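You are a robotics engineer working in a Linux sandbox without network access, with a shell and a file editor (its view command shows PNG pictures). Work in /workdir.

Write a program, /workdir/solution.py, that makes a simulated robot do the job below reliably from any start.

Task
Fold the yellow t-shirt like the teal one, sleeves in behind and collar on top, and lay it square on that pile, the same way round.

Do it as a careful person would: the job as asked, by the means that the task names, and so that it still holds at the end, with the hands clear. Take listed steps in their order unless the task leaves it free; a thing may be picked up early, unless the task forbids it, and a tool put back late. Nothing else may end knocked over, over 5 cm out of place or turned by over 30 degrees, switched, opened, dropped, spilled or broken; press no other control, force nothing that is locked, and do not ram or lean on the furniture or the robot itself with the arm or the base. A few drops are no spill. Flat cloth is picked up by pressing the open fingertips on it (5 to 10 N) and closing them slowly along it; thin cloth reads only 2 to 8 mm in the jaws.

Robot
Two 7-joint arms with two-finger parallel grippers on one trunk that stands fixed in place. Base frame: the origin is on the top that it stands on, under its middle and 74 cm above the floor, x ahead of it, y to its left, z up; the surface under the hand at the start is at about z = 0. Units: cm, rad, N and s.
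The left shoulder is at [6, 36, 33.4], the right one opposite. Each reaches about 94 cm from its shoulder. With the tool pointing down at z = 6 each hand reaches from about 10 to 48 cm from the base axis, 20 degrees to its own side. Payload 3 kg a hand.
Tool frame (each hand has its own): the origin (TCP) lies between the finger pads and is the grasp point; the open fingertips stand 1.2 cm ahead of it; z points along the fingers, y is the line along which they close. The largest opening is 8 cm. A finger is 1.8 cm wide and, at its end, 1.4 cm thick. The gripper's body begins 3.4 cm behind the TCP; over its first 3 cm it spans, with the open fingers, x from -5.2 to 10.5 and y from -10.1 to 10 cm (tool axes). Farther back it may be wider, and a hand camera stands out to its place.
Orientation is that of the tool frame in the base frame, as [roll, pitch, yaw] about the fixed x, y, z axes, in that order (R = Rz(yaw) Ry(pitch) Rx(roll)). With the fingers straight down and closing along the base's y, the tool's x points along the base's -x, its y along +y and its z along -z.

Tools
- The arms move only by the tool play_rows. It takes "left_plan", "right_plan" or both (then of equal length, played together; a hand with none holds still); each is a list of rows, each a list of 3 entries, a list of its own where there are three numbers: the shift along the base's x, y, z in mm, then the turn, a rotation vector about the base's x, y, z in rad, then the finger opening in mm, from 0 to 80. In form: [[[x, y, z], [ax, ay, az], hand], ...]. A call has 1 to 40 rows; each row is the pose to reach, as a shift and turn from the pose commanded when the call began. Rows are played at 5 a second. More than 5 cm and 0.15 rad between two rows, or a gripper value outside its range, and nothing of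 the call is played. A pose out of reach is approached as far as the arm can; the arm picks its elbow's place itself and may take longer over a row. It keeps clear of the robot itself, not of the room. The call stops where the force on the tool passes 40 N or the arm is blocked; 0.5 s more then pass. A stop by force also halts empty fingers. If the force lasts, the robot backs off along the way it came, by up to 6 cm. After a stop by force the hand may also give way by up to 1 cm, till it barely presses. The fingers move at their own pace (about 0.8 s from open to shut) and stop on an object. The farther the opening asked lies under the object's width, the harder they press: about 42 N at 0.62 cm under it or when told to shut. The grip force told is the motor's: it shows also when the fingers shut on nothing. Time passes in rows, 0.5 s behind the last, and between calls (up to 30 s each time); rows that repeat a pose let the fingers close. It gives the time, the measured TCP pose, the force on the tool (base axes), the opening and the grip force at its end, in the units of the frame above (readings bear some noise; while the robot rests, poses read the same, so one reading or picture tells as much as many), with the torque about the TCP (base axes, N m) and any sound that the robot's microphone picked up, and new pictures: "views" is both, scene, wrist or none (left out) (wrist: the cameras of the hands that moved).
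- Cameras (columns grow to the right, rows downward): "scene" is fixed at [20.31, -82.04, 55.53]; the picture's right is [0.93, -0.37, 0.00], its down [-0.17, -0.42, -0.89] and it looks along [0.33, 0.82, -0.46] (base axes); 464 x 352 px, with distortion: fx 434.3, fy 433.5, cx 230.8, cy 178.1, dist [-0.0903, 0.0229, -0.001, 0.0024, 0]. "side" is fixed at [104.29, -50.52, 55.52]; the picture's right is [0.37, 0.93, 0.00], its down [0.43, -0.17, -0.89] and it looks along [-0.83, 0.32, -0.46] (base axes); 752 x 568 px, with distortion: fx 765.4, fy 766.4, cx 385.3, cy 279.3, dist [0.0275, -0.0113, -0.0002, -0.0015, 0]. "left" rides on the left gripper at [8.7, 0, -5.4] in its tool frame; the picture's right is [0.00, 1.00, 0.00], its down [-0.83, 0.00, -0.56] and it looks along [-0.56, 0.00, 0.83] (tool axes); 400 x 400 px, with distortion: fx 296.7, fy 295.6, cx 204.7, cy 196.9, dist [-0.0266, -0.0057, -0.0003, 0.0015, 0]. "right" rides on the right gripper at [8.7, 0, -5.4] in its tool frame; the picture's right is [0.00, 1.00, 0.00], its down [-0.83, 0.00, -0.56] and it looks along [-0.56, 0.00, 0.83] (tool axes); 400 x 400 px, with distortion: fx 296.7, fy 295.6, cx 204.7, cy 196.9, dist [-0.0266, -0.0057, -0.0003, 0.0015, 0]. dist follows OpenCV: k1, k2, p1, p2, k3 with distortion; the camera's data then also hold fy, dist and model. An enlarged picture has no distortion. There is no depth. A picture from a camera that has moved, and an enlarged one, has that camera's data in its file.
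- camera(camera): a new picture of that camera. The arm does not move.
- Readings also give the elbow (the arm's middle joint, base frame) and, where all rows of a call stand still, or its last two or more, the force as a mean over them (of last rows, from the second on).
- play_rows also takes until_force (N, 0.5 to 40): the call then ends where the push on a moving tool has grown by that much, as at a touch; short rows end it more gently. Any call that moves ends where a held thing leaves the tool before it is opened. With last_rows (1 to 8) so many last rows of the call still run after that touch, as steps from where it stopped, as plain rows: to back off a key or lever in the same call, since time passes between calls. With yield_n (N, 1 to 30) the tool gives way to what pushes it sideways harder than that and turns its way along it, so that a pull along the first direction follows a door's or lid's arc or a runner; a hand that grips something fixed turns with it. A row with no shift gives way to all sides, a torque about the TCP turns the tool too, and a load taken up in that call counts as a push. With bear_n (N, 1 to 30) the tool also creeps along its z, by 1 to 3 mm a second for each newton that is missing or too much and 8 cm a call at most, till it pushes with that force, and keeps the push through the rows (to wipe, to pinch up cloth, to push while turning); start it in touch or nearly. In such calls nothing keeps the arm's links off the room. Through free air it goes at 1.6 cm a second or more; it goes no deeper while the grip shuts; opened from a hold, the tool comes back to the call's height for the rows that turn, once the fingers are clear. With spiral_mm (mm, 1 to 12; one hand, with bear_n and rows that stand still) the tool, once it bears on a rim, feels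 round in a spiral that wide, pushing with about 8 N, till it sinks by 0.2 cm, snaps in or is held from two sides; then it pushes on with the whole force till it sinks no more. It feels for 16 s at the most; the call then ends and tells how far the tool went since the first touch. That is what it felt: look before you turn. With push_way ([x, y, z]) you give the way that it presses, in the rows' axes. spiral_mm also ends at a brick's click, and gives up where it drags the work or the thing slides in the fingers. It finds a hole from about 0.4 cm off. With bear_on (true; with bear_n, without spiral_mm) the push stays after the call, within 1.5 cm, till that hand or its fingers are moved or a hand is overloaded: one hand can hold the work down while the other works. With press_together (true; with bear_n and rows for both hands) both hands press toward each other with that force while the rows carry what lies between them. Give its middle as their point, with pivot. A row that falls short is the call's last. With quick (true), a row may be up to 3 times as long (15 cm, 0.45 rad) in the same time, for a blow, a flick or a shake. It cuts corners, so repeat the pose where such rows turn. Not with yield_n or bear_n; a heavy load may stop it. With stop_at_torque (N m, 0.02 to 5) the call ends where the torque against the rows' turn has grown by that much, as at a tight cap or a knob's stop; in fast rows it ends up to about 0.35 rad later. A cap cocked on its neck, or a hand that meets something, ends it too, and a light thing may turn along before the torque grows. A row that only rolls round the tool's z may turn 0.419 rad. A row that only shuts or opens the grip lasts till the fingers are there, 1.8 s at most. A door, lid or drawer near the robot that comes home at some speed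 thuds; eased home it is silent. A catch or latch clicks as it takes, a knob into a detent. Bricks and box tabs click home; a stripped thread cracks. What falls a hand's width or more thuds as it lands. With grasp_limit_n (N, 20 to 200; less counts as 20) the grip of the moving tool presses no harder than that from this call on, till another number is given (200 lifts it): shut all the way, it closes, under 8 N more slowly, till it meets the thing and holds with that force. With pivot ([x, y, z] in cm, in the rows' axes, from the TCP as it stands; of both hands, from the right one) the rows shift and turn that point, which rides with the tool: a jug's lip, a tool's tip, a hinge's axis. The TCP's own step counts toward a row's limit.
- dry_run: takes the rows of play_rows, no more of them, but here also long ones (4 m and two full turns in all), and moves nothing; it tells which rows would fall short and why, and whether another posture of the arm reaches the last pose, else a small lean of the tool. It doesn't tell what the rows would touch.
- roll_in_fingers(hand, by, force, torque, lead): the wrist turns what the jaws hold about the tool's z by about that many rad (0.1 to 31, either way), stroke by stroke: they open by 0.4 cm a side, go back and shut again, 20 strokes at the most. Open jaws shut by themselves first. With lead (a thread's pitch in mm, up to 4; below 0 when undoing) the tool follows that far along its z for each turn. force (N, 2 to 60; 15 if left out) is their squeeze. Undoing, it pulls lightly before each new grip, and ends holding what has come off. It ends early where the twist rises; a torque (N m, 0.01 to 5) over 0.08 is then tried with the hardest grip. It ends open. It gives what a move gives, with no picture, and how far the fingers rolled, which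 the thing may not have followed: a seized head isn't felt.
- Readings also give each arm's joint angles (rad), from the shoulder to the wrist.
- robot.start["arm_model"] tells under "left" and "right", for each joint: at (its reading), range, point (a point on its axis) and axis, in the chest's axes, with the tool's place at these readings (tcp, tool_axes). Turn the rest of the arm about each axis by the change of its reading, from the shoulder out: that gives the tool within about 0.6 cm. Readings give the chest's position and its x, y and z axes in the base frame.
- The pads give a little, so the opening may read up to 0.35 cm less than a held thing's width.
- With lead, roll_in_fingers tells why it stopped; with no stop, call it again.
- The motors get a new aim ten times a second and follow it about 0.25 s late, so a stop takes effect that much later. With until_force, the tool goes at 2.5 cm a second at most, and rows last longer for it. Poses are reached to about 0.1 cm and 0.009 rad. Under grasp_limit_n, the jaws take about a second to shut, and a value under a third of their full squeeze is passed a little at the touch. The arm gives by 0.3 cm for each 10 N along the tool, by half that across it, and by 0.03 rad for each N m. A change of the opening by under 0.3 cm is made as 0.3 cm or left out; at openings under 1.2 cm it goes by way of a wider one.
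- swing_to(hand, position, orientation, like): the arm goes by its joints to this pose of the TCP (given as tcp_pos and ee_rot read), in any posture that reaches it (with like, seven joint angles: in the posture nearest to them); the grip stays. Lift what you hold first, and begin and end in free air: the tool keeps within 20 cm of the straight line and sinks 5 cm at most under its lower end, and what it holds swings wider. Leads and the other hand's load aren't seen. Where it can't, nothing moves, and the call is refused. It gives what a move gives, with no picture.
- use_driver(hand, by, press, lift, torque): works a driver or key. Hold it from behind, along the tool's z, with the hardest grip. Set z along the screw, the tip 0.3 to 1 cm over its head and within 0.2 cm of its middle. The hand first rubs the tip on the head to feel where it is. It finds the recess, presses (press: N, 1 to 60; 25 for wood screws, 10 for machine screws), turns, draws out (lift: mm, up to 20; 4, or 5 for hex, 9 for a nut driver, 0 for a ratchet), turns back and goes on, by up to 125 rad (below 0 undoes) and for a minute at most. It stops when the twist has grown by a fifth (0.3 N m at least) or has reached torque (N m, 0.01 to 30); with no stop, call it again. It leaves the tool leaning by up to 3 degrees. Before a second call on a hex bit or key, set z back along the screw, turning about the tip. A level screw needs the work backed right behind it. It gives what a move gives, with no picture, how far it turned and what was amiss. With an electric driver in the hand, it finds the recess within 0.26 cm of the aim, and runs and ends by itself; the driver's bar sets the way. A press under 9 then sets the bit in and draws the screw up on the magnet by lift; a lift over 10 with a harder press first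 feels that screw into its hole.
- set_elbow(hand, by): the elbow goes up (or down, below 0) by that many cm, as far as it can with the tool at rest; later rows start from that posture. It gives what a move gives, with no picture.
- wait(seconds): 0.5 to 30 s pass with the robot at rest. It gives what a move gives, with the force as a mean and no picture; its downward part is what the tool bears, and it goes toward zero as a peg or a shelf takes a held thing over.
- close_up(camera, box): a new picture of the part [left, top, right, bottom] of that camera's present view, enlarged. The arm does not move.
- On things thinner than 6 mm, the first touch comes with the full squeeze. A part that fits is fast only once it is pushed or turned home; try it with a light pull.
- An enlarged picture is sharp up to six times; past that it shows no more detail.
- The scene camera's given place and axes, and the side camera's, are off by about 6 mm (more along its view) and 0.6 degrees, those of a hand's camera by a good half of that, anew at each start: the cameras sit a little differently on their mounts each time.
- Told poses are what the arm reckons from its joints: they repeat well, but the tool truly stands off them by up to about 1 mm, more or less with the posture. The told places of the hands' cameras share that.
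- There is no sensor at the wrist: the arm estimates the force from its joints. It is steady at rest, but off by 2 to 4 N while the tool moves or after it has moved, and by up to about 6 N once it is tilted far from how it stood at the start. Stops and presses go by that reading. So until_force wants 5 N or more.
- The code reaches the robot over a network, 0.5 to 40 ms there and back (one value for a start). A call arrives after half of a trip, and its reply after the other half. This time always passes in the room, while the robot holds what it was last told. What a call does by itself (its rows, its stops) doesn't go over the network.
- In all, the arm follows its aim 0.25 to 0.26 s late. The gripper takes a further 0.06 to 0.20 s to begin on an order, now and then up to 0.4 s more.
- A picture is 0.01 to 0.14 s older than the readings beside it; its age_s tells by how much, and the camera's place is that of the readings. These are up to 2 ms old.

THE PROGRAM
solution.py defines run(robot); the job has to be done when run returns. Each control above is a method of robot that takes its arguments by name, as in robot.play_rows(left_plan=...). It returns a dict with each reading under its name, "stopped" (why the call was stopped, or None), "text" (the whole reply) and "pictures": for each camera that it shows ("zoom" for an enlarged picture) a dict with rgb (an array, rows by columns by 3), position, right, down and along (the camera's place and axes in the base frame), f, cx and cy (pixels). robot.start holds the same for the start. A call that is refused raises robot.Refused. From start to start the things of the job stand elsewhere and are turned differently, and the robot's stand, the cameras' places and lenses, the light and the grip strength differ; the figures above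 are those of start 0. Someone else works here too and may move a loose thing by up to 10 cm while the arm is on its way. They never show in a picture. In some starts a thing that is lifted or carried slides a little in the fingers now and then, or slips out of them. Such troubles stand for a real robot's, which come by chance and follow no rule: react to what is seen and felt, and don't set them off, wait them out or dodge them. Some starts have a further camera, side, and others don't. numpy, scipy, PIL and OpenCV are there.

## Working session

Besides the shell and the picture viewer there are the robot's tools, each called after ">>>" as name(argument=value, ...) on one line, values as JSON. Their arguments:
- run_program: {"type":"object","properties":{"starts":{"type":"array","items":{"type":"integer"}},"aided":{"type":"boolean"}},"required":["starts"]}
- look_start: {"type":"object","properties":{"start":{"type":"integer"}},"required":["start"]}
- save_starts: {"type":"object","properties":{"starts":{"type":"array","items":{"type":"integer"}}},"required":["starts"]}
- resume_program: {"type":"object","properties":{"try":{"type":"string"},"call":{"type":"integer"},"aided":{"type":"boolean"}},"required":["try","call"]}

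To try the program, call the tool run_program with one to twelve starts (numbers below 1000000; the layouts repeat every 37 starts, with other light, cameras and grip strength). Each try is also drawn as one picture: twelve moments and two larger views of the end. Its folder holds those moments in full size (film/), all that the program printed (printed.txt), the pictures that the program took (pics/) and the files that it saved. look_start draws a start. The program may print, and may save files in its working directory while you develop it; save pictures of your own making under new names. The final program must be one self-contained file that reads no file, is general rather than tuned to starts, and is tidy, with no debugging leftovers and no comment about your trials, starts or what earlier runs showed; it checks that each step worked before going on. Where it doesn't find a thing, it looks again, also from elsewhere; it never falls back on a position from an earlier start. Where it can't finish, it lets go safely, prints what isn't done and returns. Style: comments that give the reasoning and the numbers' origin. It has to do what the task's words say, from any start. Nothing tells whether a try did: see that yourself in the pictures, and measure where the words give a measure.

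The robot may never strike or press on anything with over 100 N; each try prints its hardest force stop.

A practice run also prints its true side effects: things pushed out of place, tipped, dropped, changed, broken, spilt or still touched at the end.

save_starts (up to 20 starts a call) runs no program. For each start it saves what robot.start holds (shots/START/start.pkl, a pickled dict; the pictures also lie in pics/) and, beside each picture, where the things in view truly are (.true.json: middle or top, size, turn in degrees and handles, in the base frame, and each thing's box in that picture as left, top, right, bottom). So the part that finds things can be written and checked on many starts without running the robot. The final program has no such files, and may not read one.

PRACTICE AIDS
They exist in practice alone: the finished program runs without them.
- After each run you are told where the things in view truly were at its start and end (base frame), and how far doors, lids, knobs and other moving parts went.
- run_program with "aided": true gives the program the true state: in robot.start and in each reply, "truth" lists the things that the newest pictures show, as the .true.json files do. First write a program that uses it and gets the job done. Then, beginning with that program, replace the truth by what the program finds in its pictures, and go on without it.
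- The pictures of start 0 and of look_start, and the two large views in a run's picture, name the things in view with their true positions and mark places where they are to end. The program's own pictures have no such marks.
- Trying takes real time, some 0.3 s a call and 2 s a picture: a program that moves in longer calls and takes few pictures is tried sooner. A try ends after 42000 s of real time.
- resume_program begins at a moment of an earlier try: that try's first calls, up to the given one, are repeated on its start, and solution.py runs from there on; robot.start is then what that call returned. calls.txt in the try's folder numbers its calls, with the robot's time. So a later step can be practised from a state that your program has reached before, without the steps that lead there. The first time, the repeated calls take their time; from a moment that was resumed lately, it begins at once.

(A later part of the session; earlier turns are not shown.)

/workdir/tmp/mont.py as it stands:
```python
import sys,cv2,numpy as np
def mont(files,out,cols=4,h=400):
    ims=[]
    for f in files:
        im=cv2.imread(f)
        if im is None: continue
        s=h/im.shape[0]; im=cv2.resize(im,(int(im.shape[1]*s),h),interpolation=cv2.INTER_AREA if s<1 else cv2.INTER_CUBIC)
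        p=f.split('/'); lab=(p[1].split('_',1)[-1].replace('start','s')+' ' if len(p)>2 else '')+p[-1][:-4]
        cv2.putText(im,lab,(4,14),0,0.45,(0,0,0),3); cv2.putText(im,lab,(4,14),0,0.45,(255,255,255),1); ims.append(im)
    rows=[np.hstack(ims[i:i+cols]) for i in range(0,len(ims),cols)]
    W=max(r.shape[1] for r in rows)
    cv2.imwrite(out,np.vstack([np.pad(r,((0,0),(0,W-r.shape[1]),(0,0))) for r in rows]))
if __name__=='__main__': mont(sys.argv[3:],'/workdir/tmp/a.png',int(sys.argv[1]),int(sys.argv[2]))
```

```bash
cd /workdir; cat dev/g_job.py dev/x16.py
```

```text
LAST_FRESH_START = 900
Option = collections.namedtuple('Option', 'grips pinches tracks site cost')


class Job(Worker):
    def __init__(self, robot):
        super().__init__(robot)
        self.stage, self.centre, self.heading, self.berth = 'open', None, 0.0, None
        self.home = self.waiting = self.seat = None
        self.lays, self.tried = [], collections.Counter()
        self.shakes, self.landings = [], 0

    def survey(self):
        for x, y, z in ((33, 24, 72), (24, 36, 70), (42, 24, 64)):
            self.swing({h: camera_pose(np.array([x, y * SIDE[h], z]), [x + 7, y * SIDE[h]]) for h in HANDS})
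            pics = [self.picture(h) for h in HANDS]
            LOG.truth(LOG.last, 'SURVEY')
            if not self.room:
                for k, h in enumerate(HANDS):
                    gains = colour_gains(pics[k], np.pad(patch(range(16), SIDE[h] * np.arange(9, 23)), ((0, 0), (0, 1))))
                    pics[k], self.gains[h] = balanced(pics[k], gains), gains * self.gains[h]
                LOG('gains', *self.gains.values())
                flaw, pile = min((find_pile([pic], (35, 28 * SIDE[h])) for h, pic in zip(HANDS, pics)), key=lambda f: f[0])
                if flaw > 0.6:
                    continue
                self.room, self.home, self.waiting = Room(*find_table(pics), pile), pile, pile
                LOG('room', flaw, self.room.edges, pile.origin, round(np.degrees(pile.angle)))
            shape = max((Shape(pics, (35, y), self.cloth_height) for y in (-20, 25)), key=lambda s: s.area)
            if shape.area > 100:
                self.centre = shape.points.mean(0)
                return shape
        raise Lost('the yellow shirt was not found' if self.room else 'the pile was not found')

    def make_room(self, shape):
        rated = []
        for room in waiting_rooms(self.room):
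            if room is self.room or shape.inside(way_of(self.home, room.pile)).max() < 0:
                room.docks = find_docks(room, self.home)
                cost = sum(least_cost(room, kind) for kind in ('side', 'hem', 'shoulders'))
                LOG('waiting', self.home.local(room.pile.origin), cost)
                rated.append((cost + 0.5 * (room is not self.room), room))
                if cost < 7.5:
                    break
        self.room = min(rated, key=lambda r: r[0])[1]
        self.waiting, self.room.pile = self.room.pile, self.home
        self.move_bare_pile(self.waiting)

    def cloth_height(self, xy):
        return self.room.height(xy) + dict(strip=1.0, packet=1.7, landed=1.5, home=1.5).get(self.stage, 0.5)

    def see_shirt(self):
        for _ in range(2):
            pics = (self.watch_pile if self.stage in ('landed', 'home') else self.look)(self.centre)
            LOG.truth(LOG.last, 'LOOK ' + self.stage)
            if self.stage not in ('landed', 'home'):
                self.see_pile(pics, self.room.pile)
            shape = Shape(pics, self.centre, self.cloth_height)
            if shape.area < 100:
                return self.survey()
            before, self.centre = self.centre, shape.points.mean(0)
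            if length(self.centre - before) < 15:
                break
        LOG('area', round(shape.area), 'print', shape.printed)
        return shape

    def inset(self, usual):
        return usual + 0.4 * min(self.empty_pinches, 3)

    def carry_plan(self, grips, pinches, tracks, cost, note, twist_cost):
        tracks = carried(grips, tracks)
        cost += 0.3 * worry(self.room.off_robot(swept({h: track[1:5] for h, track in tracks.items()})).min())
        cost += 0.003 * length(tracks['left'][4] - tracks['left'][1])
        return Plan(self.room, facing(tracks), pinches, cost, note, twist_cost=twist_cost)

    def lay_plans(self, options):
        options = [o for o in options if direction(o.grips['left'] - o.grips['right'])[1] > -0.75
                   and min(self.room.footing(o.grips[h][:2]) for h in o.pinches) > 0.7]
        options.sort(key=lambda o: o.site.total + o.cost + min(reach_cost(o.grips) / 2, 5))
        return [self.carry_plan(grips, pinches, {h: self.room.over_pile(site.frame(track)) for h, track in tracks.items()}, site.cost + cost, site, 0.4)
                for grips, pinches, tracks, site, cost in options[:30]]

    def shake_out(self, shape, spot, heading, part):
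        plans = []
        for holder in self.holding or HANDS:
            sleeve_hand = OTHER[holder] if part == 'hem' else holder
            later = least_cost(self.room, 'wide', [sleeve_hand])
            for site in sites(self.room, 'cone', holder)[:6]:
                high, low = site.frame(site.lay.tracks[holder][:2])
                middle = [middle_yaw(holder, xy) for xy in (spot, high)]
                h0, h1 = middle + wrap(np.array([heading, site.frame.angle + np.pi]) - middle)
                track = [(*spot, h0), (*(spot + 0.15 * (high - spot))[:2], max(24, spot[2]), h0), (*(spot + high)[:2] / 2, 50, (h0 + h1) / 2),
                         (*high[:2], 55, h1), (*low, h1)]
                plans.append(Plan(self.room, {holder: track}, {} if self.holding else {holder: AT_TIP}, site.cost + 0.5 * later, (site.frame, sleeve_hand),
                                  (0,) if self.holding else TWISTS[:5] + (np.pi,)))
        stops, (frame, sleeve_hand) = self.take(shape, plans)
        self.stage, self.centre = 'open', frame([0, 15])
        self.shakes = [part] if self.lays else self.shakes + [part]
        self.lays, self.tried = [], collections.Counter(held=part == 'held')
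        self.move(self.lifted(), *stops)

        holder, = self.holding
        held = self.arms.now(holder)[:3]
        shape = Shape(self.watch(OTHER[holder], frame([0, 6]), 40), frame([0, 6]), self.cloth_height)
        LOG.truth(LOG.last, 'WATCH cone')
        points = shape.grid.xy[shape.depth > self.inset(1.0)]
        points = points[(length(points - frame([0, 4])) < 20) & (self.room.footing(points) > 1)]
        if not len(points):
            self.put_down()
            raise Setback('the trailing tip is out of reach')
        grips = {holder: held, OTHER[holder]: self.room.spot(points[length(points - held[:2]).argmax()])}
        stops, site = self.take(shape, self.lay_plans(Option(grips, {OTHER[holder]: AT_SEAM}, site.lay.tracks, site, 0) for site in sites(self.room, 'wide', sleeve_hand)))
        LOG('WIDE', site.frame.origin, round(np.degrees(site.frame.angle)), site.frame.sign, 'sleeve hand', sleeve_hand, 'laycost', site.lay.cost)
        self.centre = site.frame([0, -15])
        self.carry_and_lay(stops, feel=2.0)

    def shoulder_grip(self, shape, top, x):
        return self.room.spot(top([x, np.clip(shape.extent(top, 1, [x], 1)[0], -5.5, -1) - self.inset(1.3)]))

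    def lay_on_side(self, shape, tops, corners):
        options = []
        for flaw, collar, hem in find_flat_sides(shape, corners) if shape.area > 1150 and shape.printed > 15 else ():
            grips = self.shoulder_grip(shape, collar, SHOULDER[0]), self.room.spot(hem([HEM_FOLD[0], -43 + self.inset(1.4)]))
            chord = length((grips[0] - grips[1])[:2])
            LOG('  side', collar.sign, 'flaw', flaw, 'chord', chord, 'inside', shape.inside(grips[0][:2]))
            if shape.inside(grips[0][:2]) > 0.8 and (flaw < 0.33 and abs(chord - CHORD) < 1.3 or 'hem' in self.lays):
                flaw += 0.25 * all(top.sign != collar.sign for _, top in tops)
                options += [Option(pair(hand, *grips), {hand: AT_SEAM, OTHER[hand]: AT_OPEN_HEM}, pair(hand, *side_tracks(site.lay.drag, chord + STRETCH)), site, 2 * flaw)
                            for hand in HANDS for site in sites(self.room, 'side', hand) if site.frame.sign != collar.sign]
        stops, site = self.take(shape, self.lay_plans(options))
        self.berth, self.centre, self.stage = site.frame, site.frame([-3, -20]), 'side'
        self.lays.append('side')
        LOG('SIDE berth', site.frame([0, -21.5]), round(np.degrees(site.frame.angle)), site.frame.sign, 'drag', site.lay.drag, 'last True')
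        self.carry_and_lay(stops)

    def end_options(self, kind, grips, span, up):
        for hand, flips in itertools.product(HANDS, (False, True)):
            for site in sites(self.room, kind, hand):
                yield Option(pair(hand, *grips[::-1 if flips else 1]), dict.fromkeys(HANDS, AT_CORNER if kind == 'hem' else AT_SEAM),
                             pair(hand, *end_tracks(kind, (span + STRETCH) / 2, site.lay.drag)), site, 3 * (up == flips))

    def lay_by_end(self, shape, kind, options, feel):
        stops, site = self.take(shape, self.lay_plans(options))
        self.centre = site.frame([0, -21])
        self.lays.append(kind)
        LOG('END LAY', kind, self.centre, round(np.degrees(site.frame.angle)), 'drag', site.lay.drag)
        self.carry_and_lay(stops, feel)

    def lay_by_hem(self, shape, tops, corners):
        options, up = [], shape.printed > 15
        for a, b in itertools.permutations(corners, 2) if self.lays[-1:] != ['hem'] or not up else ():
            frame = Frame(b.apex, bearing(a.apex - b.apex) + np.pi / 2)
            if 27.5 < length(a.apex - b.apex) < 35 and all(frame.axes[1] @ sum(c.edges) > 0.7 and abs(c.edges @ frame.axes[0]).max() > 0.92 for c in (a, b)):
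                grips = [self.room.spot(c.apex + self.inset(1.3) * sum(c.edges)) for c in (a, b)]
                options += self.end_options('hem', grips, 2 * (HALF_OUTLINE[10, 0] - self.inset(1.3)), up)
        self.lay_by_end(shape, 'hem', options, 0.8)

    def lay_by_shoulders(self, shape, tops, corners):
        options = []
        for _, top in tops[:1] if self.lays[-1:] != ['shoulders'] else ():
            top = Frame(top.origin, top.angle)
            xs = np.arange(11, 7, -0.5)
            seam = np.interp(xs, *HALF_OUTLINE[:8].T)
            flat = [xs[(shape.inside(top(np.c_[way * (xs + 1), seam - 1.8])) > 0.3) & (shape.extent(top, 1, way * xs, 1) < seam + 2.5)] * way for way in (1, -1)]
            LOG('  shoulders', [x[:1] for x in flat], 'up', face_up(shape, top))
            if all(len(x) for x in flat):
                grips = [self.shoulder_grip(shape, top, x[0]) for x in flat]
                options += self.end_options('shoulders', grips, length((grips[0] - grips[1])[:2]), face_up(shape, top))
        self.lay_by_end(shape, 'shoulders', options, 0)

    def open_out(self, shape):
        tops = find_tops(shape)
        corners = [c for c in shape.corners() if c.flaw < 0.8 and shape.area > 480 and all(length(c.apex - top(CUFF)) > 11 for _, top in tops)]
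        LOG('tops', [(round(f, 2), t.sign) for f, t in tops], 'corners', [(round(float(c.flaw), 2), c.apex.round(1).tolist()) for c in shape.corners()[:4]])
        for lay in (self.lay_on_side, self.lay_by_hem, self.lay_by_shoulders) if len(self.lays) < 4 and 'side' not in self.lays else ():
            attempt = lay.__name__, len(self.lays)
            if self.tried[attempt] < 3:
                self.tried[attempt] += 1
                try:
                    return lay(shape, tops, corners)
                except NoWay as why:
                    LOG('NoWay', lay.__name__, why)
        lobes = shape.lobes(self.room)
        if not self.shakes:
            lobes = sorted((lobe for lobe in lobes[1:] if lobe[0] > 0.8 * lobes[1][0]), key=lambda lobe: length(lobe[1] - lobes[0][1])) + lobes
        grips = [(top(CUFF), bearing(top([0, -25]) - top(CUFF)), 'cuff') for flaw, top in tops if flaw < 0.37]
        grips += [(c.apex + self.inset(1.3) * sum(c.edges), bearing(sum(c.edges)), 'hem') for c in corners]
        grips += [(spot + self.inset(0) * unit(heading), heading, f'lobe {k}') for k, (_, spot, heading) in enumerate(lobes)]
        grips = [grip for grip in grips if self.room.footing(grip[0]) > 1.2]
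        grips.sort(key=lambda grip: self.shakes[1:][-3:].count(grip[2]))
        skip = self.tried['shake'] // 2 % max(len(grips), 1)
        self.tried['shake'] += 1
        for spot, heading, part in (grips[skip:] + grips[:skip])[:4]:
            try:
                LOG('CONE', spot, part, part == 'hem')
                return self.shake_out(shape, self.room.spot(spot), heading, part)
            except NoWay:
                if self.holding:
                    raise
        raise Setback('no part of the shirt is in reach')

    def fold(self, shape, tracks, pinch, stage, wipe=(0, 0)):
        stops, _ = self.take(shape, [Plan(self.room, facing(pair(hand, *tracks)), dict.fromkeys(HANDS, pinch), twist_cost=0.3) for hand in HANDS])
        self.stage = stage
        self.move(self.lifted(), *at_speed(stops, 15))
        self.release(HANDS, wipe)

    def fold_far_side(self, shape):
        far = [top for flaw, top in find_tops(shape) if top.sign != self.berth.sign and flaw < 0.45]
        if not far or face_up(shape, far[0]):
            return False
        flaw, frame = fit(shape, FLAT_SIDE, far[0])
        ys = np.arange(-39, -5, 3)
        near = -shape.extent(frame, 0, ys, -1) - fold_line(ys)
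        bottom = shape.extent(frame, 1, np.arange(-5, 14, 3), -1) + 43.3
        side = shape.extent(frame, 0, ys[:7], 1) - 16.5
        cuff = shape.tip(far[0](CUFF), frame.axes[0] + 0.25 * frame.axes[1], 3.5, self.room, self.inset(0.9))
        hem = shape.tip(frame(HEM_CORNER), frame.axes[0] - frame.axes[1], 6, self.room, self.inset(1.0))
        worst = abs(np.r_[near, bottom, side]).max()
        LOG('half-laid flaw', flaw, 'worst', worst, 'near', near.round(1), 'bottom', bottom.round(1), 'far', side.round(1))
        if cuff is None or hem is None or worst > 2.0:
            return False
        tracks = []
        for spot, excess, line, end_z in ((cuff, near[-4:].mean(), FOLDS[1], 3.5), (hem, near[:4].mean(), FOLDS[0], 3.0)):
            (x, y), z = frame.local(spot), self.room.spot(spot)[2]
            tracks.append(frame(arc((x, y), (2 * (line + 0.5 - 0.5 * excess) - x - 0.5 * (z - 1.5), y), z, end_z)))
        self.centre, self.heading = frame([0, -21]), frame.angle
        self.fold(shape, tracks, AT_SEAM, 'strip')
        return True

    def fold_in_half(self, shape):
        frame = squared(shape, self.heading)
        frame = Frame(frame([0, shape.extent(frame, 1, [0], 1)[0] + 1.3]), frame.angle)
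        flaw, collar = fit(shape, COLLAR, frame)
        ys = np.arange(-40, -5, 3)
        edges = np.array([way * shape.extent(frame, 0, ys, way) for way in (1, -1)])
        bottom = shape.extent(frame, 1, (1, -1) * (edges[:, 0] - 1.8), -1)
        LOG('strip collar', flaw, frame.local(collar.origin), wrap(collar.angle - frame.angle), 'edges', edges.round(1), 'bottom', bottom)
        if flaw > 0.4 or abs(frame.local(collar.origin)[0]) > 2 or abs(edges - fold_line(ys)).max() > 2.5 or abs(bottom + 43).max() > 4:
            return False
        tracks = []
        for way, edge, y in zip((1, -1), edges[:, 0], bottom + self.inset(1.1)):
            track = arc((way * (edge - self.inset(0.8)), y), (way * (edges[:, 0].mean() - 0.8), -50.3 - y), 1.5, 4.2)
            tracks.append(frame(track + np.outer([0, 1, 1, 1, 0.6], [way * SPREAD, 0, 0])))
        self.centre = frame([0, -11])
        self.fold(shape, tracks, AT_STRIP, 'packet', 3.5 * frame.axes[1])
        return True

    def packet_grips(self, shape, frame, size):
        if OPEN_END:
            ys = shape.extent(frame, 1, [PACKET_GRIP[0], -PACKET_GRIP[0]], 1) - self.inset(1.6)
            ys = np.full(2, ys.mean())
        else:
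            ys = np.full(2, shape.extent(frame, 1, [-6, 6], -1).mean() + self.inset(1.3))
        xs = np.array([shape.extent(frame, 0, [y - np.sign(y)], way)[0] - way * self.inset(1.0) for way, y in zip((1, -1), ys)])
        grips = pair(corner_hand(self.room), *(self.room.spot(frame(grip)) for grip in zip(xs, ys)))
        return grips, -xs - np.sign(xs) * SPREAD / 2, size[1] / 2 + abs(ys[0]) - 2 * OPEN_END

    def transfer(self, shape):
        frame, size = measure_packet(shape, self.heading)
        if abs(size - [2 * FOLDS[1], 21]).max() > 3.5 or shape.printed > 1.5 or self.room.off_pile(frame.origin) < 5:
            return False
        grips, xs, hang = self.packet_grips(shape, frame, size)
        dock = best_dock(self.room, shape.outline, grips, 9)[1]
        if self.tried['docking'] < 2 and dock is not self.room.pile:
            self.tried['docking'] += 1
            self.move_bare_pile(dock)
            return True
        stops, _ = self.take(shape, [self.carry_plan(grips, dict.fromkeys(HANDS, AT_PACKET), landing(self.room, xs, hang), 0, None, 0.5)])
        LOG('TRANSFER open end', OPEN_END)
        self.stage, self.centre = 'landed', self.room.pile.origin
        self.landings += 1
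        self.carry_and_lay(stops, speeds=(17, 14, 10), wipe=3 * OPEN_END * self.room.pile.axes[1])
        return True

    def check_landing(self, shape):
        pile = self.room.pile
        if untidiness(shape, pile) > min(0.8 + 0.1 * self.landings, 1) or not face_up(shape, Frame(pile([0, PILE_HALF[1]]), pile.angle)):
            return False
        packet = measure_packet(shape, pile.angle)[0]
        self.stage, self.seat = 'home', Frame(packet.local(pile.origin), pile.angle - packet.angle)
        return self.bring_home(shape)

    def bring_home(self, shape):
        packet = measure_packet(shape, self.room.pile.angle)[0]
        self.room.pile = Frame(packet(self.seat.origin), packet.angle + self.seat.angle)
        LOG('HOME', self.home.local(self.room.pile.origin), np.degrees(wrap(self.room.pile.angle - self.home.angle)), untidiness(shape, self.room.pile))
        if length(self.room.pile.origin - self.home.origin) < 2.5:
            self.stage = 'done'
        else:
            self.push_pile(self.home, loaded=True)
            self.centre = self.room.pile.origin
        return True

    def late(self):
        return self.arms.reading['time_s'] > LAST_FRESH_START

    def put_down(self):
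        for hand in list(self.holding):
            now = self.arms.now(hand)
            self.arms.move({hand: np.r_[self.centre, PILE_TOP + 4, now[3:]]})
        self.release(list(self.holding))

    def recover(self):
        self.holding = {h for h in self.holding if self.arms.width(h) > 0.08}
        aloft = [h for h in self.holding if self.arms.now(h)[2] > 16 or self.room.inside_edge(self.arms.now(h)[:2]) < 0]
        keeper = max(aloft, key=lambda h: self.room.free(self.arms.now(h)[:2]), default=None)
        self.release([h for h in HANDS if h != keeper and (self.arms.grip[h] < 50 or self.arms.now(h)[2] < 12)])
        if keeper and not self.late() and not self.tried['held']:
            self.tried['held'] += 1
            now = self.arms.now(keeper)
            self.shake_out(None, now[:3], now[3], 'held')
        self.put_down()

    def step(self, shape):
        steps = dict(side=[self.fold_far_side], strip=[self.fold_in_half, self.fold_far_side], packet=[self.transfer, self.fold_in_half],
                     landed=[self.check_landing, self.transfer], home=[self.bring_home], open=[])
        self.tried[self.stage, len(self.lays)] += 1
        if self.tried[self.stage, len(self.lays)] < 7 and any(step(shape) for step in steps[self.stage]):
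            return
        if self.stage == 'home':
            raise Lost('the pile could not be pushed back to its place')
        if self.late() and (self.stage != 'open' or not self.lays):
            raise Lost('the shirt is not folded neatly on the pile, and there is no time to begin again')
        self.stage = 'open'
        if length(self.room.pile.origin - self.waiting.origin) > 9 and self.tried['clearing'] < 2:
            self.tried['clearing'] += 1
            return self.push_pile(self.waiting, loaded=True)
        self.open_out(shape)

    def work(self):
        shape = self.survey()
        while self.stage != 'done':
            if self.arms.reading['time_s'] > LAST_FRESH_START + 300:
                raise Lost('time ran out before the shirt lay folded on the pile')
            try:
                if shape is None:
                    self.recover()
                elif not self.room.docks:
                    self.make_room(shape)
                    if self.waiting is self.home:
                        continue
                else:
                    self.step(shape)
                shape = self.stage == 'done' or self.see_shirt()
            except Setback as why:
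                LOG('SETBACK', why)
                shape = None

    def give_up(self):
        self.recover() if self.room else None
        for _ in range(3):
            if self.room and length(self.room.pile.origin - self.home.origin) > 3:
                try:
                    self.push_pile(self.home, loaded=True)
                except Setback:
                    self.recover()

    def run(self):
        try:
            self.work()
            LOG('END done')
        except Lost as why:
            print('Not done:', why)
            LOG('END lost', why)
            self.tried['held'] += 1
            self.give_up()


class Done(Exception):
    pass


class Test(Job):
    def see_shirt(self):
        shape = Job.see_shirt(self)
        if time.time() - LOG.t0 > CAP - dict(open=1500, side=900, strip=600, packet=300).get(self.stage, -600):
            raise Done
        return shape

    def close_ups(self):
        for camera in ('scene', 'side'):
            try:
                pic = self.arms.robot.camera(camera=camera)['pictures'][camera]
                u, v = project(pic, np.append(self.room.pile.origin, 4.0))
                r = pic['f'] * 19 / length(np.append(self.room.pile.origin, 4.0) - pic['position'])
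                rows, cols = pic['rgb'].shape[:2]
                self.arms.robot.close_up(camera=camera, box=[int(max(u - r, 0)), int(max(v - 0.75 * r, 0)), int(min(u + r, cols)), int(min(v + 0.75 * r, rows))])
            except Exception as e:
                LOG('no', camera, str(e)[:50])

    def check_landing(self, shape):
        self.close_ups()
        return Job.check_landing(self, shape)


def run(robot):
    global CAP
    CAP = 125 * 60
    try:
        Test(robot).run()
    except Done:
        LOG('END capped')
    except Exception:
        import traceback
        LOG('FAILED', traceback.format_exc()[-900:])
```

```bash
cd /workdir; ls runs/029_start78/pics | sed -n '130,150p' | tr '\n' ' '; python tmp/mont.py 2 700 runs/029_start78/pics/140_right.png runs/029_start61/pics/062_right.png runs/029_start84/pics/190_right.png runs/029_start62/pics/094_right.png
```

```text
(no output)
```

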